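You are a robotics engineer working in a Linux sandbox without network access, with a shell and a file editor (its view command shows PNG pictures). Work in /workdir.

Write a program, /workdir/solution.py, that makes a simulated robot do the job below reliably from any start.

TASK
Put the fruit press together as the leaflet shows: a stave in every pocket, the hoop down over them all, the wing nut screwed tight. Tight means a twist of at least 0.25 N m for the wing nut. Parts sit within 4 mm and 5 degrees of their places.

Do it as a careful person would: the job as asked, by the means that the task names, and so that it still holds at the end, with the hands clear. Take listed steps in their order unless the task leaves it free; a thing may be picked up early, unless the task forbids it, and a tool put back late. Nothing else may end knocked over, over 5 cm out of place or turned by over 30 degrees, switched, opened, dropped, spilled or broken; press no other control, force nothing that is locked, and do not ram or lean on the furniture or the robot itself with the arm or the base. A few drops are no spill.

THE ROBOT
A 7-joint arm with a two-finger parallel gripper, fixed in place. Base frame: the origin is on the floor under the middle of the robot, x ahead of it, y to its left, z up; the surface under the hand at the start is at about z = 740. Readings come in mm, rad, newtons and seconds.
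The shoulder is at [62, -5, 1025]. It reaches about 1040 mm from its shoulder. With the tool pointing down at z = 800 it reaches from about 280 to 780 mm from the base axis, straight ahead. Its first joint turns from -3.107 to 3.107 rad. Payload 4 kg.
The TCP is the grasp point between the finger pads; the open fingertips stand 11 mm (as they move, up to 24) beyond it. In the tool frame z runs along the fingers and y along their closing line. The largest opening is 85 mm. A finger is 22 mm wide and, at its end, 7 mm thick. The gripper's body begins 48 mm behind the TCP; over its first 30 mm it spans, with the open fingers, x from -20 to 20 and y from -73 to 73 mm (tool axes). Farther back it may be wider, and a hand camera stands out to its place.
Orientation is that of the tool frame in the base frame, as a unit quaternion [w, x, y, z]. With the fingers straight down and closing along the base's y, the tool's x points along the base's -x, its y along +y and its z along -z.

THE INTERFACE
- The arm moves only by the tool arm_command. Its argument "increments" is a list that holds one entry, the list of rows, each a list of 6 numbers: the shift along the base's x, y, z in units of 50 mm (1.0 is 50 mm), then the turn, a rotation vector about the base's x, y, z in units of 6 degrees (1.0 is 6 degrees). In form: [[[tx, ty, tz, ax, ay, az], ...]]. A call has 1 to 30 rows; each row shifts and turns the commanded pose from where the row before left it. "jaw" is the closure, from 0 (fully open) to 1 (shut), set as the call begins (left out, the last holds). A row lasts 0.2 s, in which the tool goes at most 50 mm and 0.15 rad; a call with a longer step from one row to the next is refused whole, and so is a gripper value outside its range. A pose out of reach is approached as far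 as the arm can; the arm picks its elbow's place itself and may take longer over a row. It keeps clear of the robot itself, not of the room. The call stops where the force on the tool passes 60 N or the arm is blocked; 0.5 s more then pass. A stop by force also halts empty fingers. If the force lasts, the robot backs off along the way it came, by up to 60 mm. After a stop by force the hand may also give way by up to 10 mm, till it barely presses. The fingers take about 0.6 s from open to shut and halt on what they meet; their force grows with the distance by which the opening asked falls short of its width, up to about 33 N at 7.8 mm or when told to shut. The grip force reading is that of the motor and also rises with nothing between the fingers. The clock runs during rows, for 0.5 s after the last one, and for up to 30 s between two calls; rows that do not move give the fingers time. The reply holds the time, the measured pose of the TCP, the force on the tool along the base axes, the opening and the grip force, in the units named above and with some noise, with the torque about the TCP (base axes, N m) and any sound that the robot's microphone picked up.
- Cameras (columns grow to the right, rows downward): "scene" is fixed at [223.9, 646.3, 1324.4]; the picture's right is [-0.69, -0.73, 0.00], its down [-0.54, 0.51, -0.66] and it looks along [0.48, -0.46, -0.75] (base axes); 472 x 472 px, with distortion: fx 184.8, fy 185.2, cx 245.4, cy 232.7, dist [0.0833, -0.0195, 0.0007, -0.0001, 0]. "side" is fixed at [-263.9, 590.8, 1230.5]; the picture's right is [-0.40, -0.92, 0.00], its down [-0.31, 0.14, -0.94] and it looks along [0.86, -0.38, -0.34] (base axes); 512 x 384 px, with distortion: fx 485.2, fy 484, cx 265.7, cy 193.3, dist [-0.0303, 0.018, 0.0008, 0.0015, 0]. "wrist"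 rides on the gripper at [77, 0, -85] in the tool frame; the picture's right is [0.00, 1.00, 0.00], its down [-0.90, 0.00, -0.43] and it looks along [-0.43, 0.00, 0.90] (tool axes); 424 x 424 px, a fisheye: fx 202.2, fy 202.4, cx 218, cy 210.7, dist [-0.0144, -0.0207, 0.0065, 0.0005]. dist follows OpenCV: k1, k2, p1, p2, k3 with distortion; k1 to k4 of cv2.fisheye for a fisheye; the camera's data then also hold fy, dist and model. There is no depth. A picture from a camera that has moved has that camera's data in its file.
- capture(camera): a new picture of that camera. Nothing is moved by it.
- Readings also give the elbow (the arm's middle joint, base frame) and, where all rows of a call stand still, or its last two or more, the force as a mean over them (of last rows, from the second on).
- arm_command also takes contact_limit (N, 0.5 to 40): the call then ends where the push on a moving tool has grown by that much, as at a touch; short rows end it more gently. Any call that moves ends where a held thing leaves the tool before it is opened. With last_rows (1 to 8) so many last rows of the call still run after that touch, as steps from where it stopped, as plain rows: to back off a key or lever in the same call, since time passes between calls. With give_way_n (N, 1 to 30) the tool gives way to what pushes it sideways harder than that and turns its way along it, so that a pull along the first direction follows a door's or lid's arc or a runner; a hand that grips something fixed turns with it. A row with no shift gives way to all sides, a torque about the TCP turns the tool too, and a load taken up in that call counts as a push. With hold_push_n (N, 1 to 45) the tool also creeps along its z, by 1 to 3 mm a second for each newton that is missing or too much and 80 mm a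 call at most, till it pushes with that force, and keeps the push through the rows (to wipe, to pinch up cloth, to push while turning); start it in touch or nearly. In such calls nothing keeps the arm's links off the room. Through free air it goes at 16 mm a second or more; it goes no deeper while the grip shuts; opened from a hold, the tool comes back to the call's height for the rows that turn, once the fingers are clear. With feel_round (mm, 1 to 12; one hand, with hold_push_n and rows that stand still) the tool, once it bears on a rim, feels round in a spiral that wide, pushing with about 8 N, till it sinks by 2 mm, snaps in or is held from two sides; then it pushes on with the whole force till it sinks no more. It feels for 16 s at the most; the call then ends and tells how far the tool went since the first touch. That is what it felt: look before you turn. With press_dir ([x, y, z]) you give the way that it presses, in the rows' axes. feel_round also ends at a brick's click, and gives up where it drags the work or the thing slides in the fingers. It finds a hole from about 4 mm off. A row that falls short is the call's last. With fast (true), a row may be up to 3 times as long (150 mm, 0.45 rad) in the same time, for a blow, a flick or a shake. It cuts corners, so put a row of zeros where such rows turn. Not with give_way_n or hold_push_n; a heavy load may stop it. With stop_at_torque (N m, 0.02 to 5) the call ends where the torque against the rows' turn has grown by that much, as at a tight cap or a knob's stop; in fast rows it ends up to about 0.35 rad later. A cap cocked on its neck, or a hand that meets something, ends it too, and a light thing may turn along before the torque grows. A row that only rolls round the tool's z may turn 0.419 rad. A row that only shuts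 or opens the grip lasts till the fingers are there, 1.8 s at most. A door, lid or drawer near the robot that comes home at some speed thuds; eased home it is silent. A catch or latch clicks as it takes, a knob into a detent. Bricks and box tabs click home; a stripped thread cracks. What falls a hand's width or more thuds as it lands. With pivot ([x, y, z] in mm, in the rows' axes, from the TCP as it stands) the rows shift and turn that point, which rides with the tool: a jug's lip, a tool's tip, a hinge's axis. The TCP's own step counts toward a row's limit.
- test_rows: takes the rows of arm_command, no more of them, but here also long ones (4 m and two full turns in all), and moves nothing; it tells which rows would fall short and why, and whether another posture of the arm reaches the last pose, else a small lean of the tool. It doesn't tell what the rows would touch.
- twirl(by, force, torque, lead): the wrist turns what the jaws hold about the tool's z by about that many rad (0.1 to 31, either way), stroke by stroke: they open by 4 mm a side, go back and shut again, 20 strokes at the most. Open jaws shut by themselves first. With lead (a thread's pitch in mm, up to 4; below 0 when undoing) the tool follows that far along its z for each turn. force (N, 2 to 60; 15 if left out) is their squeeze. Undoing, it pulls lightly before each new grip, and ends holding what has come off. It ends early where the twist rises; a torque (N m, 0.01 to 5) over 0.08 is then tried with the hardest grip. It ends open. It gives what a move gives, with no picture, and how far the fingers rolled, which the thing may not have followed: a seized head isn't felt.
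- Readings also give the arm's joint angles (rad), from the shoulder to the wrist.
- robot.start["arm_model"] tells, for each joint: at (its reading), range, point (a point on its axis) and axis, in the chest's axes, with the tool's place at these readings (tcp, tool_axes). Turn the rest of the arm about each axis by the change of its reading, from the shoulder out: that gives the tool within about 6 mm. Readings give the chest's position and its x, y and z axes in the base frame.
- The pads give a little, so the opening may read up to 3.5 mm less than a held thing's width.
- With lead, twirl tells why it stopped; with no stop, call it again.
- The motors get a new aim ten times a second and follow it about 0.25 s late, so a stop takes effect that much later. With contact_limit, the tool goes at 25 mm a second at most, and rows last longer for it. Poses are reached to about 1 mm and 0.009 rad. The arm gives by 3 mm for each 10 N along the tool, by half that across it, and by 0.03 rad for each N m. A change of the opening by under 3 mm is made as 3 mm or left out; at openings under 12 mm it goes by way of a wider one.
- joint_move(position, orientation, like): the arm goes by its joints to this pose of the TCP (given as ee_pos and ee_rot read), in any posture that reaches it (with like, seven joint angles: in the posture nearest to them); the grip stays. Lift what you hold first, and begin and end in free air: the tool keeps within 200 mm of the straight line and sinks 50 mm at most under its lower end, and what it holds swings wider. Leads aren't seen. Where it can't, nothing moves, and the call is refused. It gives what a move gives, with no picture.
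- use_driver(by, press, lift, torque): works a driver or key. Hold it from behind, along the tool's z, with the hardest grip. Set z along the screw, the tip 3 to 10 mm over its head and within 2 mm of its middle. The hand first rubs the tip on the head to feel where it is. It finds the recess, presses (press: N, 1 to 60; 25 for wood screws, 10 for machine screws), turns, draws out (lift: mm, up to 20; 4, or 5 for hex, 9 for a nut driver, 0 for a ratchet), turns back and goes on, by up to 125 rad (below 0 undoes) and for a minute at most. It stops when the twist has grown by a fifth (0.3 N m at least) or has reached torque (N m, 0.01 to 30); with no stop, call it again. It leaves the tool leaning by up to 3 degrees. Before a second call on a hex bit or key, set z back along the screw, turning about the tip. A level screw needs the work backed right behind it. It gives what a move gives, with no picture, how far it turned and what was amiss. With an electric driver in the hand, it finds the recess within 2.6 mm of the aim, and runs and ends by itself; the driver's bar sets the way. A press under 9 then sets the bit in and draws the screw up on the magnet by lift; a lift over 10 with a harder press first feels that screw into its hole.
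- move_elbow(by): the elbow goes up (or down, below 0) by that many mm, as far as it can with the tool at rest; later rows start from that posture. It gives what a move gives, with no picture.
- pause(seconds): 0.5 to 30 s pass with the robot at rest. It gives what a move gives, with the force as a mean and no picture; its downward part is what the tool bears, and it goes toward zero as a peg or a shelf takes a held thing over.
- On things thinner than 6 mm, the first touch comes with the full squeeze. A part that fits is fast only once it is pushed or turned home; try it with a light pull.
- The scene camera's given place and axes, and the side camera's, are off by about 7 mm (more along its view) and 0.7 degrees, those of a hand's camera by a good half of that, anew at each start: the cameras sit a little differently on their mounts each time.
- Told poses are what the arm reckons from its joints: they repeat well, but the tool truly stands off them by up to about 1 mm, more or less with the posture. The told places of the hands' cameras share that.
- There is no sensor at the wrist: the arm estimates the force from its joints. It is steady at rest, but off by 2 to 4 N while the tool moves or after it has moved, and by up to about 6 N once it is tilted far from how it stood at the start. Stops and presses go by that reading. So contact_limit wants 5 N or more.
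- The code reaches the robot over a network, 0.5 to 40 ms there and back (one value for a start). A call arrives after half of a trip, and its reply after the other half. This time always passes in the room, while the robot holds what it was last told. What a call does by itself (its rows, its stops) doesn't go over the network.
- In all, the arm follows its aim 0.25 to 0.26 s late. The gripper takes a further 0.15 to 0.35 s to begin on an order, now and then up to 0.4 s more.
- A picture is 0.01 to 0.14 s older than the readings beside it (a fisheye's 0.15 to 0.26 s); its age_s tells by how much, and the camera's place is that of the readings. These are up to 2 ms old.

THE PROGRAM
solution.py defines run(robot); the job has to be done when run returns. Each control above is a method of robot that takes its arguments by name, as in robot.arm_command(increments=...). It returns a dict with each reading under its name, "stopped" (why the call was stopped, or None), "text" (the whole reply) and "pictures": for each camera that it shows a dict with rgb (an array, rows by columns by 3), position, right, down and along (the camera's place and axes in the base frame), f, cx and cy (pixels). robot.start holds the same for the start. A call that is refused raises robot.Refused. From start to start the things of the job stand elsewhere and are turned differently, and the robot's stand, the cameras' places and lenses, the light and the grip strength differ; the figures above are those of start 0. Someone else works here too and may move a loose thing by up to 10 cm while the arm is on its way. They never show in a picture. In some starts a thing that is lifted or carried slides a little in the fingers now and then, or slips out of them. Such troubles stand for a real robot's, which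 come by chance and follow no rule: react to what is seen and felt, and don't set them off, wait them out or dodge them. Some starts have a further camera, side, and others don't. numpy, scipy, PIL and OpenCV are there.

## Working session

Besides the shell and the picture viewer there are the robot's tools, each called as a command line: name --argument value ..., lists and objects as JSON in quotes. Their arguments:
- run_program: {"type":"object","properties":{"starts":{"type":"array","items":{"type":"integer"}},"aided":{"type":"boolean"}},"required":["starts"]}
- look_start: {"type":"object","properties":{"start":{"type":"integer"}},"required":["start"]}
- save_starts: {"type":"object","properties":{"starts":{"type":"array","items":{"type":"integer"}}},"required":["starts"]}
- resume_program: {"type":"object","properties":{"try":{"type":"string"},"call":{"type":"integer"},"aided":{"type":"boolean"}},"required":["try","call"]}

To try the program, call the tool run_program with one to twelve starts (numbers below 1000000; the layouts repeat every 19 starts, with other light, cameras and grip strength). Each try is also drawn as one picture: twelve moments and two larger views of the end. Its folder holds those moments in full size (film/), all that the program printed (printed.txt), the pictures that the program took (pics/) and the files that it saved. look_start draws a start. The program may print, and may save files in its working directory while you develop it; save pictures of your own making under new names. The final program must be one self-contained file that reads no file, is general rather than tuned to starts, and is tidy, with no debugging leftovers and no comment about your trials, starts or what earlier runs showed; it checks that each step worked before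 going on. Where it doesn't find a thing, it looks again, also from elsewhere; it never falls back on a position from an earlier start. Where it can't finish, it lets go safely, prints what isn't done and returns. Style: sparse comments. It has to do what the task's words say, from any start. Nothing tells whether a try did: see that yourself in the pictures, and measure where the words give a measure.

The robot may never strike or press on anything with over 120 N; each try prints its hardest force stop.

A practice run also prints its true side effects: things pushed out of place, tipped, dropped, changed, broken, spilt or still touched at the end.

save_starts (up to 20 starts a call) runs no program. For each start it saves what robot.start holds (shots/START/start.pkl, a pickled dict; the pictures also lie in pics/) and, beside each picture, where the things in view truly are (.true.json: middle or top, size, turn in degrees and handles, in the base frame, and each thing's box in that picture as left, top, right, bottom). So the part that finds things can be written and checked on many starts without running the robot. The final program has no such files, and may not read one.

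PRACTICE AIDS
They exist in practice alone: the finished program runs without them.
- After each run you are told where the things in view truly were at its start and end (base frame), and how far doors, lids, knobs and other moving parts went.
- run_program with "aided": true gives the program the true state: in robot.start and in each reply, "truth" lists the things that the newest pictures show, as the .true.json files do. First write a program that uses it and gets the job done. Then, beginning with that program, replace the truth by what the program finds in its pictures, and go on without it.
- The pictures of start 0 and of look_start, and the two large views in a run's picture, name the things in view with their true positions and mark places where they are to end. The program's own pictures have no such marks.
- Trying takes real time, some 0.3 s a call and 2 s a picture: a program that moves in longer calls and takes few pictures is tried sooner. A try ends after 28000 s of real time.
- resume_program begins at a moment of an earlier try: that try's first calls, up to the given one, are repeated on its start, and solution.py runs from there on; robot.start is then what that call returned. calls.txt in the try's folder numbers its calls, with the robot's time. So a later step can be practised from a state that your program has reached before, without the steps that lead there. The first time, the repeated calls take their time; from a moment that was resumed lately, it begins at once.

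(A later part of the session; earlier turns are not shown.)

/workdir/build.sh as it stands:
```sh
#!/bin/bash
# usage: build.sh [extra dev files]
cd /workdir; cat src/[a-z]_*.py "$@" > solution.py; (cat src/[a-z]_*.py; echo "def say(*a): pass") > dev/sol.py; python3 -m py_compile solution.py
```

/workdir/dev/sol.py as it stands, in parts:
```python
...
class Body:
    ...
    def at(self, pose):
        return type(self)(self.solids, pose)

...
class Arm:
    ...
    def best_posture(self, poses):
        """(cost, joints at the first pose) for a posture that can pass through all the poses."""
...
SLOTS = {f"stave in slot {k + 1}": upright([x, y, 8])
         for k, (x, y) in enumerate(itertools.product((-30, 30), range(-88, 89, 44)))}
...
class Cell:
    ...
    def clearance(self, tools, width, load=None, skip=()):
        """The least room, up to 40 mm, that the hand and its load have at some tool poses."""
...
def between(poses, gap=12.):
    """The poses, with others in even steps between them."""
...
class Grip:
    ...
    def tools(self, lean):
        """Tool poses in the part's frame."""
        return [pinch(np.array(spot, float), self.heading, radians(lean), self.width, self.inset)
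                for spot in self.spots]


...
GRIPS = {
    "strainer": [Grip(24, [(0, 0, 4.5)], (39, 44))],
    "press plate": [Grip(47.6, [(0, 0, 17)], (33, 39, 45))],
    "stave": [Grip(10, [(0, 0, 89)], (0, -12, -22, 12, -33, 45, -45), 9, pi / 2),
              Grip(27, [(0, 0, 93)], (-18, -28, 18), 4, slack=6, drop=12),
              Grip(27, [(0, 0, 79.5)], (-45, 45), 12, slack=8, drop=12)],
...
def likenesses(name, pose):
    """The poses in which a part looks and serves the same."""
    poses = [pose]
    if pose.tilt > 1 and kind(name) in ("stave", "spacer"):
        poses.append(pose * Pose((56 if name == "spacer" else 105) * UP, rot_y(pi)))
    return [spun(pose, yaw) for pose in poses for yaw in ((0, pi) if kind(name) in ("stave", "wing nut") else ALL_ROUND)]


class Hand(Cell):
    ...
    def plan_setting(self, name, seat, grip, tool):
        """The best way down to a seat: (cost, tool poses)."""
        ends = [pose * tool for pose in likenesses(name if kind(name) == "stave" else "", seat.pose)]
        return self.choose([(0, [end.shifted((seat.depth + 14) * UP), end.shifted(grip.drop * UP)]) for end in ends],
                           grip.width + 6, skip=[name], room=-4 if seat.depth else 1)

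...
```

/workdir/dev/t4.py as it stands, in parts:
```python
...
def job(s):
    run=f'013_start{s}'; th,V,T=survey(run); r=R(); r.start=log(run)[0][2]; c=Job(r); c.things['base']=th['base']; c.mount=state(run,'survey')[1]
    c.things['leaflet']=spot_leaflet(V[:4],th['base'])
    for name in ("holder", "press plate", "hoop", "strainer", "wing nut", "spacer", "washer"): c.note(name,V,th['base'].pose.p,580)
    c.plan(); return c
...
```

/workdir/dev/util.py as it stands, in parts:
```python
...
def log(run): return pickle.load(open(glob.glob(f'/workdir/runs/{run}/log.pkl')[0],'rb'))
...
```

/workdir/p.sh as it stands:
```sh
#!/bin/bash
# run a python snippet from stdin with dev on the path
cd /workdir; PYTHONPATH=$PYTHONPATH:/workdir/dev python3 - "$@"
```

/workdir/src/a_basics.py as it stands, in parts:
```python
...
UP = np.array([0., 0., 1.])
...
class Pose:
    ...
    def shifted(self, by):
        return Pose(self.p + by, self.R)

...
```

```bash
cd /workdir && cat src/h_job.py
```

```text
@dataclass
class Grip:
    """A way to hold a part: the opening, the spots that the fingertips reach down to, the leans in degrees.

    The fingers come `slack` wider than the part, and let go `drop` over its seat."""
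    width: float
    spots: list
    leans: tuple
    inset: float = 2.
    heading: float = 0.
    slack: float = 12.
    drop: float = 0.

    def tools(self, lean):
        """Tool poses in the part's frame."""
        return [pinch(np.array(spot, float), self.heading, radians(lean), self.width, self.inset)
                for spot in self.spots]


@dataclass
class Seat:
    """Where a part's foot is to end, and how far above that it enters; `name` is what it is called there."""
    name: str
    pose: Pose
    depth: float


ANY_LEAN = (0, -15, -30, 20, -42, 35, 45)
GRIPS = {
    "strainer": [Grip(24, [(0, 0, 4.5)], (39, 44))],
    "press plate": [Grip(47.6, [(0, 0, 17)], (33, 39, 45))],
    "stave": [Grip(10, [(0, 0, 89)], (0, -12, -22, 12, -33, 45, -45), 9, pi / 2),
              Grip(27, [(0, 0, 93)], (-18, -28, 18), 4, slack=6, drop=12),
              Grip(27, [(0, 0, 79.5)], (-45, 45), 12, slack=8, drop=12)],
    "hoop": [Grip(18.2, [(0, 60.6, 2.5), (0, -60.6, 2.5)], (-20, -30, -40, -50, 0, 25, -60), 4)],
    "spacer": [Grip(41.6, [(0, 0, 30)], ANY_LEAN, 5)],
    "washer": [Grip(31.4, [(0, 0, 1.5)], ANY_LEAN)],
    "wing nut": [Grip(30, [(0, 0, 3)], (0,))],
}
# Grips that only serve to bring a part out of a tight spot.
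SPARE_GRIPS = {
    "strainer": [Grip(24, [(0, 0, 4.5)], ANY_LEAN)],
    "press plate": [Grip(47.6, [(0, 0, 18)], ANY_LEAN, 4)],
    "wing nut": [Grip(30, [(0, 0, 5)], ANY_LEAN, 5), Grip(12, [(-31, 0, 13), (31, 0, 13)], ANY_LEAN, 6)],
}
HOPS = [r * level(a) for r, n in ((0, 1), (2.2, 6), (4.4, 10)) for a in np.arange(n) * 2 * pi / n]


def likenesses(name, pose):
    """The poses in which a part looks and serves the same."""
    poses = [pose]
    if pose.tilt > 1 and kind(name) in ("stave", "spacer"):
        poses.append(pose * Pose((56 if name == "spacer" else 105) * UP, rot_y(pi)))
    return [spun(pose, yaw) for pose in poses for yaw in ((0, pi) if kind(name) in ("stave", "wing nut") else ALL_ROUND)]


class Hand(Cell):
    """Takes parts and sets them down."""
    grip = hover = None

    def plan_setting(self, name, seat, grip, tool):
        """The best way down to a seat: (cost, tool poses)."""
        ends = [pose * tool for pose in likenesses(name if kind(name) == "stave" else "", seat.pose)]
        return self.choose([(0, [end.shifted((seat.depth + 14) * UP), end.shifted(grip.drop * UP)]) for end in ends],
                           grip.width + 6, skip=[name], room=-4 if seat.depth else 1)

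    def way_out(self, name):
        """The sideways shift that frees a part from under the tray."""
        body, base = self.things[name], self.things["base"]
        skin, outward = body.skin(5), bearing(body.pose.p - base.pose.p)
        if skin[:, 2].min() > TABLE + 4:
            return np.zeros(3)
        for far, side in itertools.product(range(0, 70, 5), (0, .5, -.5, 1, -1, 1.4, -1.4)):
            shift = far * level(outward + side)
            if min(base.distance(skin + shift + z * UP).min() for z in range(2, 60, 8)) < 4:
                continue
            if all(other.distance(skin + share * shift).min() > min(3, other.distance(skin).min() - .5)
                   for other in self.others(name, "base") for share in (.5, 1)):
                return shift
        return 10 * level(outward)

    def plan_taking(self, name, grips, seat):
        """(grip, tool in the part's frame, tool poses from the hover to the lift) for the best grip, or None."""
        out, best = self.way_out(name), (np.inf, None)
        way = [50 * UP, 0 * UP, 2 * UP, 2 * UP + out, 50 * UP + out]
        choices = [(grip, lean) for grip in grips for lean in grip.leans]
        for rank, (grip, lean) in enumerate(choices):
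            for tool in grip.tools(lean) if .3 * rank < best[0] else []:
                ends = [pose * tool for pose in likenesses(name, self.things[name].pose)]
                options = [(.3 * rank, [end.shifted(by) for by in way]) for end in ends if abs(end.R[2, 1]) < .15]
                cost, poses = self.choose(options, grip.width + grip.slack, skip=[name])
                if cost < best[0]:
                    cost += self.plan_setting(name, seat, grip, tool)[0]
                if cost < best[0]:
                    best = (cost, (grip, tool, poses))
        return best[1]

    def take(self, name, grip, tool, poses):
        arm, body = self.arm, self.things[name]
        arm.jaws(grip.width + grip.slack)
        self.travel(poses)
        view = self.look()
        seen, share = snap(name, body, [view], self.others(name), 3 if name in SLOTS else 4.5)
        say(name, 'seen', seen.pose.p - body.pose.p, round(share, 2), 'grip', grip.width, np.degrees(np.arccos(-tool.R[2, 2])).round(), self.truly(name, seen))
        if share < SURE and not self.fresh:
            raise Trouble(f"the {name} is not where it was")
        seen = seen if share > .4 else body
        self.hover, end, *out = [seen.pose * body.pose.inverse() * pose for pose in poses]
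        self.move([self.hover], rest=0)
        if not arm.go(end, step=5, rest=2, contact_limit=9):
            raise Trouble("the fingers met something")
        off = arm.pose.inverse() * end
        arm.jaws(0)
        if abs(arm.width - grip.width) > 3:
            arm.jaws(grip.width + grip.slack)
            raise Trouble(f"the {name} is not in the fingers")
        # The pads centre the part between them; the hand's other errors stay in the grip.
        off = Pose(off.p * [1, 0, 1], turn(turn_vector(off.R) * [0, 1, 0]))
        self.load, self.grip, self.held = body.at(off * tool.inverse()), grip, kind(name)
        del self.things[name]
        self.move(out[:2], step=8, rest=0)
        self.move(out[2:], rest=0)
        self.hover = None
        self.spy('lifted')

    def check_load(self):
        """Measures whether the load has slid in the fingers; returns how far its foot was off."""
        tool, view, known = self.arm.pose, self.look(), self.others("base")
        held, shifts = self.load.at(tool * self.load.pose), lattice(tool.R.T[[0, 2]], (10, 10), 1)
        shift = shifts[np.argmax(scan(held, [view], shifts, known) - .002 * norm(shifts, axis=1))]
        fits = [fit(held.at(held.pose.shifted(shift)), [view], (2, .5, 2, 0, tilt, 0), (2.5, 1.5), known, tool)
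                for tilt in (0, 3)]
        seen, share = fits[int(fits[1][1] > fits[0][1] + .06)]
        say(self.held, 'in hand', [(tool.R.T @ (f.pose.p - held.pose.p), round(float(np.degrees(f.pose.tilt)), 1), round(float(s), 2)) for f, s in fits], self.truly(self.held, held), self.arm.width)
        off = seen.pose.p - held.pose.p
        if self.held != "stave" and share > SURE and (norm(off) > 2.5 or seen.pose.tilt > .04):
            self.load = seen.at(tool.inverse() * seen.pose)

    def foot(self):
        return self.arm.pose(self.load.pose.p)

    def lower(self, seat, height, step, limit):
        """Down until the foot is at a height over the seat, or meets something; returns the height reached."""
        way = seat.pose.p[2] + height - self.foot()[2]
        if way < -1:
            self.arm.go(self.arm.aim.shifted(way * UP), step=step, rest=0, contact_limit=limit)
        if self.arm.width < self.grip.width - 3 or "left the tool" in (self.arm.stopped or ""):
            raise Trouble(f"the {self.held} slipped out")
        return self.foot()[2] - seat.pose.p[2]

    def enter(self, seat, poses=None):
        """Carries the load over a seat and feels for the way in."""
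        arm = self.arm
        poses = poses or self.plan_setting(self.held, seat, self.grip, self.load.pose.inverse())[1]
        if poses is None:
            raise Trouble(f"no way to set the {self.held} down")
        self.travel(poses)
        over = upright(seat.pose.p + (seat.depth + 14) * UP, (poses[0] * self.load.pose).yaw)
        self.check_load()
        self.hover = over * self.load.pose.inverse()
        self.move([self.hover])
        if not seat.depth:
            return
        aim = arm.aim.shifted(at_height(over.p - self.foot(), 0))
        edgewise = unit(at_height(aim.R[:, 0] + aim.R[:, 2] * aim.R[2, 0], 0))
        slides = [far * edgewise for far in (2.8, -2.8, 5.6, -5.6, 8.4, -8.4)] if self.held == "stave" else []
        height = aim.p[2]
        for hop in HOPS[:1] + slides + HOPS[1:]:
            self.move([Pose(at_height(point, height), aim.R) for point in (arm.aim.p, aim.p + hop)], rest=1)
            reached = self.lower(seat, seat.depth - 7, 1.2, 6)
            if reached < seat.depth - 5:
                return
            say(self.held, 'hop', hop, 'at', self.foot() - seat.pose.p, arm.force)
            height = max(arm.aim.p[2] + 4, aim.p[2] - 11)
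        raise Trouble(f"the {self.held} does not go in")

    def settle(self, seat):
        for _ in range(3):
            self.lower(seat, 9 + self.grip.drop * bool(seat.depth), 5, 10)
            left = self.lower(seat, self.grip.drop if self.grip.drop and seat.depth else -8, 1.5, 7)
            say(self.held, 'seated', self.foot() - seat.pose.p, self.arm.force)
            if left < 8 + self.grip.drop:
                return
        raise Trouble(f"the {self.held} does not go home")

    def let_go(self, seat):
        arm = self.arm
        self.things[seat.name] = self.load.at(upright(seat.pose.p, (arm.pose * self.load.pose).yaw))
        self.load = None
        arm.jaws(arm.width + min(8, self.grip.slack))
        self.withdraw()

    def withdraw(self):
        """Straight up out of the work."""
        arm, hover, self.hover = self.arm, self.hover, None
        if hover:
            level_with = Pose(at_height(arm.aim.p, max(hover.p[2], arm.aim.p[2])), arm.aim.R)
            self.move([level_with, self.raised(level_with, level_with.p[2] + 30)], step=20)

    def put(self, seat):
        self.enter(seat)
        self.settle(seat)
        if seat.name == "hoop" and seat.depth:
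            self.centre_hoop(seat)
        self.let_go(seat)

    def centre_hoop(self, seat):
        """The staves sway, so the hoop is brought to the middle by sight."""
        seen, share = snap("hoop", self.load.at(seat.pose), [self.look()], self.others("base"), 6)
        off = seat.pose.p - seen.pose.p
        say('hoop centre', off, round(share, 2), self.truly('hoop', seen))
        if share > SURE and norm(off) > 1.5:
            self.move([self.arm.aim.shifted(1.5 * UP), self.arm.aim.shifted(1.5 * UP + off)], step=1, rest=0)
            self.lower(seat, -8, 1.5, 7)

    def spare_seats(self, name):
        """Places for a part to wait in, the best first: empty slots for a stave, else free spots of the table."""
        base = self.things["base"].pose
        if kind(name) == "stave":
            holder = self.things["holder"].pose
            return [Seat(slot, holder * pose, 22) for slot, pose in SLOTS.items() if slot not in self.things]
        spots = np.array([base([r * cos(a), r * sin(a), TABLE - PLATFORM]) for r in (190, 240, 290, 340)
                          for a in radians(np.arange(-110, 111, 10)) if r * cos(a) < 185])
        room = np.min([body.distance(spots + 25 * UP) for body in self.others(name)], 0)
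        room -= np.ptp(Body(SHAPES[name], base).bounds, axis=0).max() / 2
        worth = np.minimum(room, 70) - .2 * abs(norm(spots - self.arm.shoulder, axis=1) - 570)
        return [Seat(name, upright(spots[k]), 0) for k in np.argsort(-worth)[:4] if room[k] > 15]

    def shift_aside(self, name):
        """Moves a part that cannot be mounted from where it is."""
        for seat in self.spare_seats(name):
            plan = self.plan_taking(name, SPARE_GRIPS.get(name, GRIPS[kind(name)]), seat)
            if plan:
                say(name, 'aside to', seat.name, seat.pose.p)
                self.take(name, *plan)
                return self.put(seat)
        raise Trouble(f"no way to take the {name}")

    def free_hand(self):
        """After a setback: out of the work, and whatever is still held is set down."""
        if self.load:
            self.arm.jaws(0)
            if abs(self.arm.width - self.grip.width) > 3:
                self.load = None
        self.withdraw()
        if self.load:
            for seat in self.spare_seats(self.held):
                if self.plan_setting(self.held, seat, self.grip, self.load.pose.inverse())[1]:
                    return self.put(seat)


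class Job(Hand):
    """The leaflet's steps, each tried until the camera shows it done."""

    def __init__(self, robot):
        super().__init__(robot)
        self.seats, self.done, self.fresh = {}, [], False

    def plan(self):
        base = self.things["base"].pose
        pockets = [Seat(f"stave in pocket {k + 1}", spun(base, (k + .5) * pi / 5) * upright([POCKET_R, 0, -22]), 22)
                   for k in range(10)]
        pockets.sort(key=lambda seat: -norm(seat.pose.p - self.arm.shoulder))
        on_rod = [Seat(name, base.shifted(height * UP), ROD_TOP - PLATFORM - height) for name, height in
                  (("strainer", 0), ("press plate", 16), ("spacer", 50), ("washer", 106), ("wing nut", 116))]
        steps = [*on_rod[:2], *pockets, Seat("hoop", base.shifted(69 * UP), 14), *on_rod[2:]]
        self.seats = {seat.name: seat for seat in steps}

    def offset(self, seat, views):
        """How far a part is from its seat by the pictures, or None if it does not show there."""
        body, known = Body(SHAPES[kind(seat.name)], seat.pose), self.others(seat.name)
        if seat.name == "wing nut":
            body = body.at(max((spun(seat.pose, yaw) for yaw in HALF_ROUND),
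                               key=lambda pose: scan(body.at(pose), views, np.zeros((1, 3)), known)[0]))
        stave = kind(seat.name) == "stave"
        seen, share = fit(body, views, (.3, .3, 1, 1, 1, 0) if stave else (1, 1, 1, .5, .5, 0), blockers=known)
        say('   sits', seat.name, len(views), seen.pose.p - seat.pose.p, np.degrees(seen.pose.tilt).round(1), round(share, 2), self.truly(seat.name, seen))
        return norm(seen.pose.p - seat.pose.p) + 25 * seen.pose.tilt * (not stave) if share > SURE else None

    def sits(self, seat):
        """Whether a part is in its seat: by a glance, else by a closer look."""
        off = self.offset(seat, [self.look()])
        if off is None or off > 2.5:
            off = self.offset(seat, self.look_round(seat.pose.p + 50 * UP * (kind(seat.name) == "stave"), 230))
        return off is not None and off < 3.3

    def staves_known(self):
        return sum(kind(name) == "stave" for name in self.things)

    def source(self, seat, near):
        """The name of the loose part to take for a seat; what is not known is looked for."""
        name, base = kind(seat.name), self.things["base"].pose
        if name != "stave":
            if name not in self.things:
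                self.find(name, near)
                self.fresh = True
            return name
        if "holder" not in self.things:
            self.find("holder", self.last_holder)
            self.fresh = True
        self.last_holder = self.things["holder"].pose.p
        racked = sorted((slot for slot in SLOTS if slot in self.things),
                        key=lambda slot: -norm(self.things[slot].pose.p - self.arm.shoulder))
        if self.staves_known() < 10 and (self.fresh or not racked):
            self.find("stave", near, anywhere=not racked)
            self.fresh = True
        return "stave" if "stave" in self.things and not racked else racked[0]

    def install(self, seat):
        arm, near = self.arm, self.things["base"].pose.p
        for attempt in range(8):
            name = None
            try:
                self.free_hand()
                name = self.source(seat, near)
                near = self.things[name].pose.p
                plan = self.plan_taking(name, GRIPS[kind(name)], seat)
                if plan is None:
                    self.shift_aside(name)
                    continue
                self.take(name, *plan)
                self.fresh = False
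                if name == "wing nut":
                    self.screw_nut(seat)
                else:
                    self.put(seat)
                if self.sits(seat):
                    return self.done.append(seat.name)
                name = seat.name
                raise Trouble(f"the {kind(name)} is not in its place")
            except Trouble as trouble:
                print(f"{seat.name}: {trouble}")
                say('TROUBLE', seat.name, trouble); self.spy('trouble')
                near, self.fresh = at_height(arm.pose.p, TABLE), False
                self.forget(name)
        raise Trouble(f"the {seat.name} could not be mounted")

    def screw_nut(self, seat):
        arm = self.arm

        def tool(heading, height):
            R = hand_axes(heading)
            return Pose(seat.pose.p + height * UP - R @ hub, R)

        heading, hub = bearing(seat.pose.p - arm.shoulder) + 1.5 * pi, self.load.pose.p
        self.enter(seat, [tool(heading, 32), tool(heading, 0)])
        self.lower(seat, 0, 1.2, 6)
        hub = at_height([0, 0], self.load.pose.p[2])
        for stroke in range(22):
            left = self.foot()[2] - seat.pose.p[2]
            if self.twist(seat, 24 if left > 3.5 else 72):
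                break
            left, now = self.foot()[2] - seat.pose.p[2], bearing(-arm.pose.R[:, 0])
            say('stroke', round(left, 1), arm.reply["moment"], arm.width)
            arm.jaws(44)
            self.move([tool(now + angle, left + 30) for angle in (0, pi / 2, pi)], spin=.14, rest=0)
            arm.go(tool(now + pi, left), step=8, rest=0, contact_limit=8)
            arm.jaws(0)
        for nudge in range(8):
            say('tight?', self.foot()[2] - seat.pose.p[2], arm.reply["moment"], arm.stopped)
            if arm.reply["moment"][2] > .6:
                break
            arm.command([np.r_[0, 0, 0, 0, 0, -.015]] * 2 + [np.zeros(6)] * 2)
        self.let_go(seat)

    def twist(self, seat, rows):
        """Half a turn about the rod; True if the nut began to bind."""
        arm = self.arm
        for _ in range(rows // 24):
            poses = [arm.aim.turned(-pi * k / rows * UP, seat.pose.p) for k in range(1, 25)]
            arm.follow(poses, spin=.14, rest=0, hold_push_n=4, stop_at_torque=.45)
            arm.aim = arm.pose
            if arm.stopped or arm.reply["moment"][2] > .45:
                return True
        return False


def run(robot):
    job = Job(robot)
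    try:
        job.survey()
        job.plan()
        job.last_holder = job.things["base"].pose([50, -250, 0])
        for seat in job.seats.values():
            job.install(seat)
        job.peer(job.things["base"].pose.p, 400)
        print("The press is put together.")
        say('DONE')
    except Trouble as trouble:
        say('FAILED', trouble)
        print(f"Stopped: {trouble}. Not done: {', '.join(name for name in job.seats if name not in job.done)}.")
```

```bash
cd /workdir && cat dev/util.py dev/t4.py dev/spy.py dev/record.py dev/ed.py; ls runs | tail -30
```

```text
from sol import *
import pickle,json,glob
np.set_printoptions(suppress=True,precision=2,linewidth=170)
def pose_of(r):
    w,x,y,z=r['ee_rot']; return Pose(np.array(r['ee_pos'],float),Rotation.from_quat([x,y,z,w]).as_matrix())
def log(run): return pickle.load(open(glob.glob(f'/workdir/runs/{run}/log.pkl')[0],'rb'))
def shots(run,cam='wrist'):
    "list of (call index, picture, tool pose, width)"
    out=[];last=None
    for i,(n,kw,r) in enumerate(log(run)):
        if 'ee_pos' in r: last=r
        if cam in r.get('pictures',{}): out.append((i,r['pictures'][cam],pose_of(last),last['gripper_width']))
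    return out
def truth(start):
    th={}
    for c in ['scene','wrist','side']:
        for t in json.load(open(f'/workdir/shots/{start%19}/pics/000_{c}.true.json'))['things']: th[(t['name'],tuple(t['centre']))]=t
    return list(th.values())
def save(name,rgb,k=1):
    rgb=np.clip(rgb,0,255).astype(np.uint8)
    if k!=1: rgb=cv2.resize(rgb,None,fx=k,fy=k,interpolation=cv2.INTER_CUBIC if k>1 else cv2.INTER_AREA)
    cv2.imwrite(f'/workdir/v/{name}.png',np.ascontiguousarray(rgb[...,::-1]) if rgb.ndim==3 else rgb)
def tile(ims,n):
    h=max(i.shape[0] for i in ims); w=max(i.shape[1] for i in ims)
    ims=[np.pad(i,((0,h-i.shape[0]),(0,w-i.shape[1]),(0,0))) for i in ims]; ims+=[ims[0]*0]*(-len(ims)%n)
    return np.vstack([np.hstack(ims[i:i+n]) for i in range(0,len(ims),n)])
def views(run,mount=None):
    S=shots(run); m=S[0][2].inverse()*View(S[0][1]).pose
    out=[]
    for i,p,t,w in S:
        v=View(p,t,w,mount or m); v.call=i; out.append(v)
    return out,m
def overlay(v,bodies,k=3,centre=None,half=None,blockers=(),hidden=False):
    im=cv2.resize(np.clip(v.rgb,0,255).astype(np.uint8),None,fx=k,fy=k,interpolation=cv2.INTER_CUBIC)
    cols=[(0,255,0),(0,128,255),(255,0,255),(255,255,0),(0,255,255)]
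    for j,b in enumerate(bodies):
        P=b.pose(b.edges(v.pose.p)[0])
        if not hidden: P=P[v.shows(P,blockers)]
        for u in (v.project(P)+.5)*k-.5: cv2.circle(im,tuple(np.round(u*16).astype(int)),16,cols[j%5],-1,cv2.LINE_AA,4)
    if centre is not None:
        c=np.round((v.project(np.array(centre,float))+.5)*k).astype(int); h=half*k; c=np.clip(c,0,im.shape[0]); im=np.pad(im,((h,h),(h,h),(0,0)))[c[1]:c[1]+2*h,c[0]:c[0]+2*h]
    return im
NAMES={'strainer disc':'strainer','press plate':'press plate','oak stave':'stave','top hoop':'hoop','spacer block':'spacer','thrust washer':'washer','wing nut':'wing nut','stave holder':'holder'}
def true_body(t):
    n=NAMES[t['name']]; return n,Body(SHAPES[n],upright([*t['centre'][:2],t['foot_top_z'][0]],radians(t['yaw']+(90 if n in('stave','holder') else 0))))
def state(run,tag):
    n,th,p,R,table=pickle.load(open(f'/workdir/runs/{run}/state_{tag}.pkl','rb'))
    return {k:globals()[t](SHAPES['stave' if k.startswith('stave') else k],Pose(p_,R_)) for k,(t,p_,R_) in th.items()},Pose(p,R),table
def wviews(run,mount):
    out={}
    for i,p,t,w in shots(run): out[i]=View(p,t,w,mount)
    return out
def survey(run):
    th,m,_=state(run,'survey'); V=views(run,m)[0][1:9]
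    T=[true_body(t) for t in truth(int(run.split('start')[1])) if t['name'] in NAMES]
    return th,V,T
def true_things_(s):
    T=[true_body(t) for t in truth(s) if t['name'] in NAMES]; st=[b for n,b in T if n=='stave']; out={n:b for n,b in T if n!='stave'}
    out['holder']=Body(SHAPES['holder'],upright(at_height(np.mean([b.pose.p for b in st],0),740),st[0].pose.yaw)); return out
from util import *
import sol,time,sys
class R: pass
def job(s):
    run=f'013_start{s}'; th,V,T=survey(run); r=R(); r.start=log(run)[0][2]; c=Job(r); c.things['base']=th['base']; c.mount=state(run,'survey')[1]
    c.things['leaflet']=spot_leaflet(V[:4],th['base'])
    for name in ("holder", "press plate", "hoop", "strainer", "wing nut", "spacer", "washer"): c.note(name,V,th['base'].pose.p,580)
    c.plan(); return c
if __name__=='__main__':
  for s in map(int,sys.argv[1:]):
    t0=time.time(); sh=[]; sol.say=lambda *a: sh.append(float(a[2])) if a[0]=='   ' else None
    c=job(s); T=true_things_(s); print(s,{n:round(float(norm(c.things[n].pose.p-T[n].pose.p)),1) for n in T},'staves',c.staves_known(),round(min(sh),2),round(time.time()-t0)); c.last_holder=0; out=[]
    for seat in c.seats.values():
        name=c.source(seat,None); t0=time.time(); p=c.plan_taking(name,GRIPS[kind(name)],seat)
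        if p: out.append(f"{kind(name)[:3]}{p[0].width:.0f}/{np.degrees(np.arccos(-p[1].R[2,2])):.0f}")
        else:
            ok=any(c.plan_taking(name, SPARE_GRIPS.get(name, GRIPS[kind(name)]), q) for q in c.spare_seats(name)); out.append(f'{name}:ASIDE({ok})')
        if time.time()-t0>4: out[-1]+=f'[{time.time()-t0:.0f}s]'
        c.things[seat.name]=c.things.pop(name).at(seat.pose)
    print('  ',*out)


NAMES={'strainer disc':'strainer','press plate':'press plate','oak stave':'stave','top hoop':'hoop','spacer block':'spacer','thrust washer':'washer','wing nut':'wing nut','stave holder':'holder'}
_HALF={'stave':52.5,'strainer':8,'press plate':17,'hoop':8.5,'spacer':28,'washer':5,'wing nut':13,'holder':15}
def _truth(c):
    for n,kw,r in reversed(c.robot.log):
        if n=='capture':
            tr=r.get('truth',[]); return tr['things'] if isinstance(tr,dict) else tr
    return []
def _truly(c,name,body):
    T=[t for t in _truth(c) if NAMES.get(t['name'])==kind(name)]
    if not T: return ''
    mid=body.pose([0,0,_HALF[kind(name)]]); t=min(T,key=lambda t:norm(t['centre']-mid))
    return f"TRUE(tool) {c.arm.pose.R.T@(np.array(t['centre'])-mid)} tilt {t['tilt']}"
def _spy(c,tag):
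    if 'truth' not in c.robot.start: return
    if tag=='trouble':
        c.robot.pause(seconds=1.); c.look()
        say('   truth',[(t['name'],t['centre'],t['tilt'],t['yaw']) for t in _truth(c) if t['tilt']>3 or norm(np.array(t['centre'])[:2]-c.arm.pose.p[:2])<35],'tcp',c.arm.pose.p)
    else:
        c.look(); say('  ',tag,_truly(c,c.held,c.load.at(c.arm.pose*c.load.pose)))
Cell.truly=_truly; Cell.spy=_spy


# ---- development only
import pickle as _pickle, time as _time, sys as _sys
np.set_printoptions(suppress=True,precision=2,linewidth=200)
_LOG=open('notes.txt','w',buffering=1); _N=[0]
def say(*a): print(f'[{_N[0]}]',*a,file=_LOG)
class _Rec:
    def __init__(s, robot):
        s._r = robot; s.start = robot.start; s.Refused = robot.Refused; s.log = [('start', {}, robot.start)]
    def __getattr__(s, name):
        f = getattr(s._r, name)
        def call(**kw):
            _N[0] += 1
            try: r = f(**kw)
            except s.Refused as e:
                say('REFUSED',name,e); s.log.append((name,kw,{'refused':str(e)})); raise
            s.log.append((name, kw, r))
            if r.get('stopped'): say('stopped:',r['stopped'])
            snd=[l for l in r['text'].split('\n') if l.lower().startswith(('sound','heard','micro'))]
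            if snd: say(snd)
            return r
        return call
_run = run
def run(robot):
    rec = _Rec(robot); t = _time.time(); c = _time.process_time()
    try:
        _run(rec)
    except Exception:
        import traceback; say(traceback.format_exc()); print('EXCEPTION',traceback.format_exc()[-300:])
    finally:
        _pickle.dump(rec.log, open('log.pkl', 'wb')); print('calls %d real %.0f s cpu %.0f s' % (_N[0],_time.time() - t, _time.process_time() - c))
def sub(path, old, new, count=1):
    s=open('/workdir/src/'+path).read(); assert old in s,(path,old); open('/workdir/src/'+path,'w').write(s.replace(old,new,count))
def span(path, a, b, new):
    s=open('/workdir/src/'+path).read(); i=s.index(a); j=s.index(b,i) if b else len(s); open('/workdir/src/'+path,'w').write(s[:i]+new+s[j:])
003_start2
004_start0
004_start10
004_start14
004_start5
004_start8
004_start9
005_start0
006_start0
007_start0
008_start0
009_start0
010_start0
011_start0
012_start1
012_start2
012_start3
012_start4
012_start6
012_start7
013_start0
013_start1
013_start2
013_start3
013_start4
013_start5
013_start6
013_start7
013_start8
013_start9
```

View /workdir/start0/pics/000_scene.png

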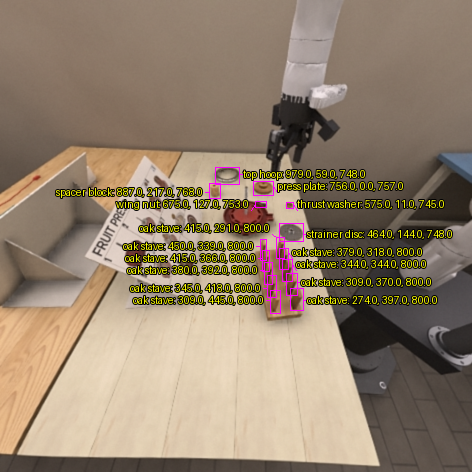

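View /workdir/start0/pics/000_wrist.png

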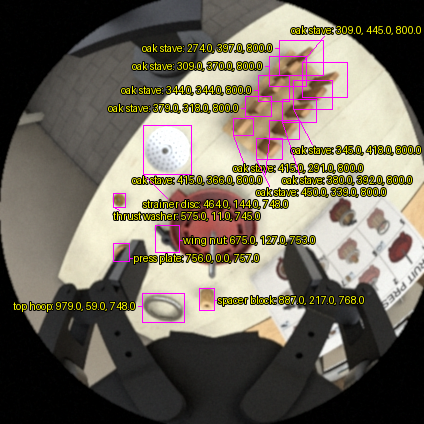

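```bash
cd /workdir && ./build.sh dev/spy.py dev/record.py && ./p.sh <<'E'
from util import *
from t4 import job
import pickle
c=job(0); c.last_holder=0
for seat in list(c.seats.values())[:2]:
    c.things[seat.name]=c.things.pop(seat.name).at(seat.pose)
seat=list(c.seats.values())[2]
print(c.things['holder'].pose.p, np.degrees(c.things['holder'].pose.yaw))
for name in SLOTS:
    b=c.things[name]; out=[]
    for lean in (0,-12,-22,12,-33):
        g=GRIPS['stave'][0]; tool=g.tools(lean)[0]
        way=[50*UP,0*UP]
        res=[]
        for pose in likenesses(name,b.pose):
            end=pose*tool; P=[end.shifted(w) for w in way]
            res.append((round(c.arm.best_posture(P)[0],1), round(c.clearance(between(P),22,skip=[name]),1)))
        out.append(res)
    print(name[-2:],b.pose.p.round(),[[tuple(map(float,r)) for r in o] for o in out])
for lean in (0,-12,-22,12,-33,45,-45):
    g=GRIPS['stave'][0]; tool=g.tools(lean)[0]
    print(lean,[round(c.plan_setting('stave in slot 1',s,g,tool)[0],1) for s in list(c.seats.values())[2:12]])
E
```

```text
[362.39 367.92 740.  ] 53.14070499200314
 1 [415. 291. 748.] [[(0.0, 20.4), (0.0, 20.4)], [(0.1, 18.5), (0.0, 19.3)], [(0.1, 15.2), (0.1, 20.1)], [(0.0, 19.3), (0.1, 18.5)], [(0.1, 11.2), (0.1, 22.0)]]
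 2 [380. 318. 748.] [[(0.0, 20.4), (0.0, 20.4)], [(0.1, 18.5), (0.1, 18.5)], [(0.1, 15.2), (0.1, 15.2)], [(0.1, 18.5), (0.1, 18.5)], [(0.1, 11.2), (0.1, 11.2)]]
 3 [344. 344. 748.] [[(0.0, 20.4), (0.0, 20.4)], [(0.1, 18.5), (0.1, 18.5)], [(0.1, 15.2), (0.1, 15.2)], [(0.1, 18.5), (0.1, 18.5)], [(0.1, 11.2), (0.1, 11.2)]]
 4 [309. 370. 748.] [[(0.0, 20.4), (0.0, 20.4)], [(0.1, 18.5), (0.1, 18.5)], [(0.1, 15.2), (0.1, 15.2)], [(0.1, 18.5), (0.1, 18.5)], [(0.1, 11.2), (0.1, 11.2)]]
 5 [274. 397. 748.] [[(0.0, 20.4), (0.0, 20.4)], [(0.1, 19.3), (0.1, 18.5)], [(0.1, 20.1), (0.1, 15.2)], [(0.1, 18.5), (0.1, 19.3)], [(0.1, 22.0), (0.1, 11.2)]]
 6 [451. 339. 748.] [[(0.0, 20.4), (0.0, 20.4)], [(0.1, 18.5), (0.0, 19.3)], [(0.1, 15.2), (0.1, 20.1)], [(0.0, 19.3), (0.1, 18.5)], [(0.1, 11.2), (0.1, 22.0)]]
 7 [416. 366. 748.] [[(0.0, 20.4), (0.0, 20.4)], [(0.1, 18.5), (0.0, 18.5)], [(0.1, 15.2), (0.1, 15.2)], [(0.0, 18.5), (0.1, 18.5)], [(0.1, 11.2), (0.1, 11.2)]]
 8 [380. 392. 748.] [[(0.0, 20.4), (0.0, 20.4)], [(0.1, 18.5), (0.0, 18.5)], [(0.1, 15.2), (0.1, 15.2)], [(0.0, 18.5), (0.1, 18.5)], [(0.1, 11.2), (0.1, 11.2)]]
 9 [345. 418. 748.] [[(0.0, 20.4), (0.0, 20.4)], [(0.0, 18.5), (0.1, 18.5)], [(0.1, 15.2), (0.1, 15.2)], [(0.1, 18.5), (0.0, 18.5)], [(0.1, 11.2), (0.1, 11.2)]]
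10 [310. 445. 748.] [[(0.0, 20.4), (0.0, 20.4)], [(0.0, 19.3), (0.1, 18.5)], [(0.1, 20.1), (0.1, 15.2)], [(0.1, 18.5), (0.0, 19.3)], [(0.1, 22.0), (0.1, 11.2)]]
0 [np.float64(2.7), np.float64(2.7), np.float64(2.6), np.float64(2.7), np.float64(2.7), np.float64(2.7), np.float64(2.7), np.float64(2.5), np.float64(2.6), np.float64(2.5)]
-12 [inf, inf, inf, inf, inf, inf, inf, inf, inf, inf]
-22 [np.float64(2.7), np.float64(2.3), np.float64(2.5), np.float64(2.3), np.float64(2.4), np.float64(2.3), np.float64(2.3), np.float64(2.4), np.float64(2.2), np.float64(2.2)]
12 [inf, inf, inf, inf, inf, inf, inf, inf, inf, inf]
-33 [np.float64(0.7), np.float64(0.3), np.float64(0.5), np.float64(0.3), np.float64(0.9), np.float64(1.5), np.float64(0.9), np.float64(0.5), np.float64(0.3), np.float64(0.2)]
45 [np.float64(0.6), np.float64(0.5), np.float64(0.3), np.float64(0.7), np.float64(1.0), np.float64(1.4), np.float64(1.2), np.float64(0.4), np.float64(0.5), np.float64(0.3)]
-45 [np.float64(0.8), np.float64(0.3), np.float64(0.6), np.float64(0.5), np.float64(1.2), np.float64(1.6), np.float64(1.3), np.float64(0.6), np.float64(0.3), np.float64(0.3)]
```

```bash
cd /workdir && grep -n "stave" bak/src_ctx2/*job*.py | head -20; ./p.sh <<'E'
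from util import *
L=log('012_start2')
for i,(n,kw,r) in enumerate(L[:130]):
    if i>60 and 'ee_pos' in r and n!='capture': print(i,n,kw.get('jaw',''),kw.get('contact_limit',''),np.array(r['ee_pos']),np.array(r['ft_force']),np.array(r['moment']),r['gripper_width'],(r['stopped'] or '')[:30])
E
```

```text
20:    "stave": Grip(10, [(0, 0, 89)], (0, -12, -22, 12), 9, pi / 2),
33:SEATS = {"strainer": (0, 134), "press plate": (16, 134), "stave": (-22, 0), "hoop": (69, 83),
40:    return "stave" if name.startswith("stave") else name
44:    return (0, pi) if kind(name) in ("stave", "wing nut") else ALL_ROUND
54:        if kind(name) != "stave":
82:        out = self.way_out(name) if kind(name) != "stave" else np.zeros(3)
150:        freedom = (1, 2, 0, 2, 1, 0) if kind(name) == "stave" else (2, 2, 2, 3, 3, 0)
```

```bash
cd /workdir && ls runs/012_start*/ ; ./p.sh <<'E'
from util import *
for s in (2,6,7):
  L=log(f'012_start{s}'); print(s,len(L))
L=log('011_start0')
for i,(n,kw,r) in enumerate(L[:110]):
    if i>60 and 'ee_pos' in r and n!='capture': print(i,n,kw.get('jaw',''),kw.get('contact_limit',''),np.array(r['ee_pos']),np.array(r['ft_force']),np.array(r['moment']),r['gripper_width'],(r['stopped'] or '')[:30])
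E
```

```text
runs/012_start1/:
calls.txt
film
film.png
log.pkl
notes.txt
pics
printed.txt
solution.py
state_plate.pkl
state_staves.pkl
state_survey.pkl

runs/012_start2/:
calls.txt
film
film.png
log.pkl
notes.txt
pics
printed.txt
solution.py
state_survey.pkl

runs/012_start3/:
calls.txt
film
film.png
log.pkl
notes.txt
pics
printed.txt
solution.py
state_survey.pkl

runs/012_start4/:
calls.txt
film
film.png
log.pkl
notes.txt
pics
printed.txt
solution.py
state_survey.pkl

runs/012_start6/:
calls.txt
film
film.png
log.pkl
notes.txt
pics
printed.txt
solution.py
state_plate.pkl
state_survey.pkl

runs/012_start7/:
calls.txt
film
film.png
log.pkl
notes.txt
pics
printed.txt
solution.py
2 35
6 63
7 18
61 arm_command   [636.9 239.7 964. ] [-0.5 -1.  -0.4] [ 0.03 -0.06 -0.02] 44.4 
62 arm_command  8 [636.6 241.3 936.7] [ 0.6 -1.6  0.4] [ 0.02  0.11 -0.01] 44.4 
63 arm_command 1.0  [636.1 241.1 936.9] [-1.5 -2.4  0.6] [-0.07  0.29 -0.09] 30.0 
64 arm_command   [636.4 239.8 935.9] [-1.4 -3.2  3.5] [0.13 0.31 0.01] 30.0 
65 arm_command 0.48235294117647054  [636.4 239.8 936. ] [ 0.8 -0.9 -0.1] [ 0.15  0.18 -0.02] 44.4 
66 arm_command   [637.1 242.  963.6] [ 0.3 -0.7 -0.8] [0.04 0.05 0.  ] 44.4 
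67 arm_command   [637.1 241.4 963.1] [ 0.3 -0.5 -0.2] [ 0.03  0.1  -0.03] 44.4 
68 arm_command  8 [636.3 241.6 935.8] [ 0.3 -0.2 -0.4] [-0.16  0.16  0.09] 44.4 
69 arm_command 1.0  [636.  241.5 936. ] [-0.4 -0.4 -0.5] [-0.19  0.3   0.03] 30.0 
70 arm_command   [636.7 241.4 935.8] [-2.1 -2.2  3.5] [ 0.   -0.2   0.04] 30.0 
71 arm_command   [637.  240.8 935.7] [-2.1 -2.2  2.3] [ 0.13 -0.08  0.03] 30.0 
72 arm_command   [636.9 240.  935.3] [-0.1 -2.   4.4] [-0.12  0.07 -0.04] 30.0 
73 arm_command   [636.5 239.6 935. ] [-0.9 -3.3  3.3] [0.02 0.38 0.22] 30.0 
74 arm_command 0.48235294117647054  [636.5 239.6 935. ] [ 1.6 -0.8 -1. ] [0.06 0.3  0.05] 44.4 
75 arm_command   [636.  241.7 962.1] [ 0.1 -1.7 -0.7] [ 0.09  0.08 -0.03] 44.4 
76 arm_command   [636.4 241.8 962.6] [-0.3 -0.6 -0.9] [-0.03 -0.01 -0.05] 44.4 
77 arm_command  8 [636.5 241.2 934.3] [ 0.7 -0.8 -0.1] [-0.05  0.14  0.05] 44.4 
78 arm_command 1.0  [636.2 241.1 934.5] [ 0.7 -1.6  0.9] [-0.09  0.33  0.07] 30.0 
79 arm_command   [636.4 241.  932.8] [ 0.7 -1.9  4.3] [-0.04  0.08  0.66] 30.0 
80 arm_command   [636.3 240.6 932.8] [-0.1 -2.3  0.5] [ 0.28 -0.09  0.1 ] 30.0 stopped in row 4: the torque g
82 arm_command   [636.3 240.5 932.8] [ 1.1 -2.9  0.3] [ 0.19 -0.07  1.48] 30.4 
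84 arm_command 0.48235294117647054  [636.3 240.5 932.8] [ 0.1 -2.2 -0.8] [ 0.17 -0.04 -0.01] 44.4 
85 arm_command   [636.1 241.3 972.3] [ 0.1  0.1 -0.7] [-0.13  0.08 -0.02] 44.4 
```

```bash
cd /workdir && ./p.sh <<'E'
from util import *
L=log('012_start1')
for i,(n,kw,r) in enumerate(L[:130]):
    if i>66 and 'ee_pos' in r and n!='capture': print(i,n,kw.get('jaw',''),kw.get('contact_limit',''),np.array(r['ee_pos']),np.array(r['ft_force']),np.array(r['moment']),r['gripper_width'],(r['stopped'] or '')[:30])
E
cat runs/012_start1/notes.txt | cut -c1-160 | sed -n 10,45p
```

```text
67 arm_command 1.0  [572.  348.9 861.2] [ 0.1 -1.1 -0.1] [ 0.26 -0.07 -0.05] 9.9 
68 arm_command   [571.9 348.8 862.7] [ 0.4 -1.1 -0.5] [ 0.25  0.01 -0.05] 9.9 
69 arm_command   [572.1 349.2 910.9] [ 1.7 -0.7 -0.8] [ 0.14  0.23 -0.08] 9.9 
70 arm_command   [572.1 349.3 999.9] [ 0.6 -1.  -1.4] [ 0.16  0.05 -0.08] 9.9 
71 joint_move   [688.6 266.4 999.6] [-0.8  0.5 -0.6] [ 0.   -0.13 -0.11] 9.9 
72 arm_command   [688.4 265.9 918.7] [ 0.4 -0.2  0.3] [ 0.22  0.05 -0.03] 9.9 
74 arm_command   [687.7 265.2 909.6] [ 0.9 -0.2 -0.1] [ 0.12  0.14 -0.02] 9.9 
75 arm_command  6 [688.  265.4 898.4] [0.4 0.1 1.2] [ 0.1   0.03 -0.01] 9.9 
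76 arm_command  10 [688.2 265.2 890.9] [0. 0. 1.] [ 0.15  0.01 -0.06] 9.9 
77 arm_command  7 [688.  265.5 883.2] [ 1.7 -0.7  2. ] [0.18 0.3  0.  ] 9.9 stopped in row 9: the force on
78 arm_command 0.7894117647058824  [688.  265.5 883.2] [ 1.5 -0.3  1.8] [ 0.17  0.33 -0.02] 17.9 
79 arm_command   [687.9 265.1 971.1] [ 0.8  0.1 -0.9] [ 0.08  0.15 -0.02] 17.9 
80 arm_command 0.7411764705882353  [687.9 265.5 970.9] [ 0.5  0.  -0.3] [ 0.07  0.11 -0.07] 22.0 
81 joint_move   [513.1 331.2 911.1] [ 1.  -0.1 -0.8] [ 0.12  0.22 -0.02] 22.0 
82 arm_command   [513.5 331.  910.8] [ 1.   0.1 -0.9] [ 0.1   0.22 -0.02] 22.0 
84 arm_command   [515.6 331.1 896.3] [-0.2 -1.   0.3] [ 0.22  0.09 -0.01] 22.0 
85 arm_command  9 [514.6 331.1 860.7] [ 0.8 -0.6  0.4] [0.22 0.18 0.01] 22.0 
86 arm_command 1.0  [514.7 331.1 860.8] [ 0.9 -0.7  0.6] [0.24 0.18 0.01] 9.9 
87 arm_command   [514.5 331.2 862.8] [-0.3 -0.7 -0.8] [ 0.24 -0.01 -0.03] 9.9 
88 arm_command   [514.9 330.8 910.6] [-0.3 -0.3 -0.6] [0.24 0.01 0.  ] 9.9 
89 arm_command   [ 514.6  330.3 1039.8] [ 1.  -0.6 -1.5] [0.18 0.23 0.03] 9.9 
90 joint_move   [ 693.9  230.8 1040.5] [-1.2  0.9 -0.1] [ 0.04 -0.09 -0.12] 9.9 
91 arm_command   [693.3 231.9 918.9] [-0.7  0.4 -0.6] [ 0.01 -0.08 -0.09] 9.9 
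93 arm_command   [692.8 233.5 908.6] [-0.3 -1.2  0.3] [ 0.15 -0.05  0.01] 9.9 
94 arm_command  6 [693.4 232.7 898.2] [-0.7 -1.3  0.8] [-0.02 -0.01  0.01] 9.9 
95 arm_command  10 [692.7 232.7 890.2] [-0.7 -1.7 -0.8] [-0.1   0.05 -0.08] 9.9 
96 arm_command  7 [692.7 232.4 882.9] [-0.7 -1.1  0.9] [ 0.12  0.   -0.05] 9.9 stopped in row 9: the force on
97 arm_command 0.7894117647058824  [692.6 232.9 883. ] [-0.1 -0.8 -0.3] [ 0.24  0.05 -0.06] 17.9 
98 arm_command   [693.4 233.2 970.7] [ 0.8 -0.3 -0.5] [ 0.11  0.15 -0.14] 17.9 
99 arm_command 0.7411764705882353  [693.4 233.3 970.9] [ 0.1 -0.5 -0.1] [ 0.14  0.05 -0.13] 22.0 
100 joint_move   [557.9 392.4 911.4] [ 1.7 -1.3 -0.8] [ 0.38  0.22 -0.05] 22.0 
101 arm_command   [558.1 392.2 911.1] [ 1.7 -1.2 -0.9] [ 0.35  0.22 -0.05] 22.0 
103 arm_command   [558.4 390.7 896.9] [ 0.4  0.3 -0.9] [ 0.13  0.06 -0.03] 22.0 
104 arm_command  9 [558.3 391.3 861.1] [ 0.9 -1.3  0.8] [0.23 0.23 0.02] 21.7 
105 arm_command 1.0  [558.4 391.3 861.2] [ 1.  -1.3  1. ] [0.24 0.22 0.01] 9.9 
106 arm_command   [558.6 391.3 863.3] [ 1.  -0.7 -0.1] [ 0.12  0.2  -0.02] 9.9 
107 arm_command   [557.8 391.4 910.5] [ 1.2 -0.5 -1.9] [ 0.06  0.25 -0.01] 9.9 
108 arm_command   [ 558.5  391.2 1038.8] [ 0.6 -0.4 -1.3] [ 0.16  0.12 -0.06] 9.9 
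109 joint_move   [ 662.7  291.8 1039.9] [ 0.9  0.5 -1. ] [ 0.02  0.19 -0.15] 9.9 
110 arm_command   [662.7 292.3 918.9] [ 0.7 -0.4 -2.1] [ 0.07  0.16 -0.02] 9.9 
112 arm_command   [661.6 291.6 909.3] [ 0.9 -0.8 -0.8] [ 0.19  0.13 -0.05] 9.9 
113 arm_command  6 [661.6 292.2 897.8] [-0.4 -0.8  0.2] [ 0.19 -0.07 -0.02] 9.9 
114 arm_command  10 [661.7 292.2 890.6] [ 0.9 -0.6 -0.2] [ 0.16  0.14 -0.02] 9.9 
115 arm_command  7 [661.6 292.2 883.3] [ 0.5 -1.1  1.6] [ 0.23  0.17 -0.03] 9.9 stopped in row 9: the force on
116 arm_command 0.7894117647058824  [661.6 292.2 883.2] [ 0.6 -1.2  1.3] [ 0.26  0.17 -0.04] 17.9 
117 arm_command   [661.8 291.8 969.8] [-0.5  0.5 -1.5] [-0.04 -0.06 -0.07] 17.9 
118 arm_command 0.7411764705882353  [661.9 291.9 970.2] [-0.6  0.8 -0.9] [-0.05 -0.02 -0.09] 22.0 
119 joint_move   [501.1 373.3 911.8] [0.9 0.4 0.7] [ 0.04  0.1  -0.04] 22.0 
120 arm_command   [501.2 373.1 911.4] [0.6 0.2 0.5] [ 0.07  0.07 -0.05] 22.0 
122 arm_command   [501.  372.9 896. ] [ 0.2 -0.3 -0.4] [ 0.05  0.12 -0.13] 22.0 
123 arm_command  9 [501.3 373.  861. ] [-0.7  0.5  1.1] [-0.05 -0.07 -0.09] 22.0 
124 arm_command 1.0  [501.3 373.  861.1] [-1.   0.3  1.3] [-0.03 -0.13 -0.09] 9.9 
125 arm_command   [501.2 373.1 863. ] [-0.5  0.4 -0.9] [-0.04 -0.09 -0.09] 9.9 
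126 arm_command   [501.7 372.5 910.7] [ 0.2  0.4 -0.2] [ 0.01  0.   -0.08] 9.9 
127 arm_command   [ 501.2  372.4 1079.6] [ 1.1  0.1 -1.9] [ 0.01  0.1  -0.09] 9.9 
128 joint_move   [ 678.3  199.1 1080.2] [ 0.   0.2 -1.2] [ 0.05  0.04 -0.13] 9.9 
129 arm_command   [677.5 199.2 919.8] [ 0.2 -1.5 -1. ] [ 0.34 -0.01 -0.01] 9.9 
[57] press plate seated [0.14 0.04 0.15] False [ 0.2 -0.6  3.1]
[64] stave 9 seen [ 0.86 -0.69  0.  ] 0.81 lean 0.0
[73] stave 9 in hand [ 0.21 -0.65  0.  ] [-1.23  0.5  -0.  ] 0.89 ('TRUE', [-0.2, 0.7, 0.6], 0) 9.9
[77] stopped: stopped in row 9: the force on the tool changed by as much as was asked; the commanded pose now lies on the row's line, as far along as the tool g
[77] stave 9 seated [ 0.13 -0.12  0.01] False [ 1.7 -0.7  2. ]
[83] stave 4 seen [0.97 0.04 0.  ] 0.9 lean 0.0
[92] stave 4 in hand [ 0.12 -1.17 -0.  ] [ 0.28  0.61 -0.  ] 0.83 ('TRUE', [-0.7, 0.0, 1.0], 0) 9.9
[96] stopped: stopped in row 9: the force on the tool changed by as much as was asked; the commanded pose now lies on the row's line, as far along as the tool g
[96] stave 4 seated [ 0.02 -1.06  0.12] False [-0.7 -1.1  0.9]
[102] stave 8 seen [ 0.4  -0.64  0.  ] 0.89 lean 0.0
[111] stave 8 in hand [-0.3 -0.7  0. ] [0.43 0.96 0.  ] 0.87 ('TRUE', [0.3, -0.1, 0.4], 0) 9.9
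[115] stopped: stopped in row 9: the force on the tool changed by as much as was asked; the commanded pose now lies on the row's line, as far along as the tool 
[115] stave 8 seated [ 0.05 -0.17  0.11] False [ 0.5 -1.1  1.6]
[121] stave 3 seen [ 0.36 -0.2   0.  ] 0.88 lean 0.0
[130] stave 3 in hand [-0.43  0.41  0.  ] [ 0.63  0.44 -0.  ] 0.69 ('TRUE', [-0.6, 0.6, 0.4], 0) 9.9
[134] stopped: stopped in row 10: the force on the tool changed by as much as was asked; the commanded pose now lies on the row's line, as far along as the tool
[134] stave 3 seated [ 0.    0.18 -0.1 ] False [-0.3  0.1  0.2]
[140] stave 7 seen [ 0.87 -0.03  0.  ] 0.91 lean 0.0
[149] stave 7 in hand [0.53 1.99 0.  ] [ 1.12  0.34 -0.  ] 0.75 ('TRUE', [-0.6, 1.0, 0.6], 0) 9.9
[154] stopped: stopped in row 9: the force on the tool changed by as much as was asked; the commanded pose now lies on the row's line, as far along as the tool 
[154] stave 7 seated [ 0.96 -0.09  0.38] False [ 0.4 -0.3  0.9]
[160] stave 2 seen [ 0.95 -0.46  0.  ] 0.9 lean 0.0
[169] stave 2 in hand [ 1.03 -0.35 -0.  ] [-0.2  -0.81  0.  ] 0.7 ('TRUE', [0.2, 0.0, 0.4], 0) 9.9
[173] stopped: stopped in row 9: the force on the tool changed by as much as was asked; the commanded pose now lies on the row's line, as far along as the tool 
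[173] stave 2 seated [-0.07 -0.36  0.2 ] False [ 0.6 -0.3  2.5]
[179] stave 6 seen [ 0.89 -0.65  0.  ] 0.91 lean 0.0
[188] stave 6 in hand [ 1.2  -1.55  0.  ] [-1.26 -1.3  -0.  ] 0.73 ('TRUE', [0.2, 0.6, 0.3], 0) 9.9
[190] stopped: stopped in row 10: the force on the tool changed by as much as was asked; the commanded pose now lies on the row's line, as far along as the tool
[190] stave 6 hop [0. 0. 0.] at [ 0.29  0.36 -1.32] False [0.6 0.7 0.2]
[193] stopped: stopped in row 9: the force on the tool changed by as much as was asked; the commanded pose now lies on the row's line, as far along as the tool 
[193] stave 6 hop [2.2 0.  0. ] at [ 2.49  0.46 -1.02] False [ 0.6 -0.8 -0.6]
[196] stopped: stopped in row 9: the force on the tool changed by as much as was asked; the commanded pose now lies on the row's line, as far along as the tool 
[196] stave 6 hop [1.1  1.91 0.  ] at [ 1.39  1.96 -1.12] False [ 0.8 -0.7 -0.1]
[199] stopped: stopped in row 8: the force on the tool changed by as much as was asked; the commanded pose now lies on the row's line, as far along as the tool 
[199] stave 6 hop [-1.1   1.91  0.  ] at [-0.93  1.76 -0.02] False [-1.1  0.1 -0.3]
[202] stopped: stopped in row 8: the force on the tool changed by as much as was asked; the commanded pose now lies on the row's line, as far along as the tool 
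```

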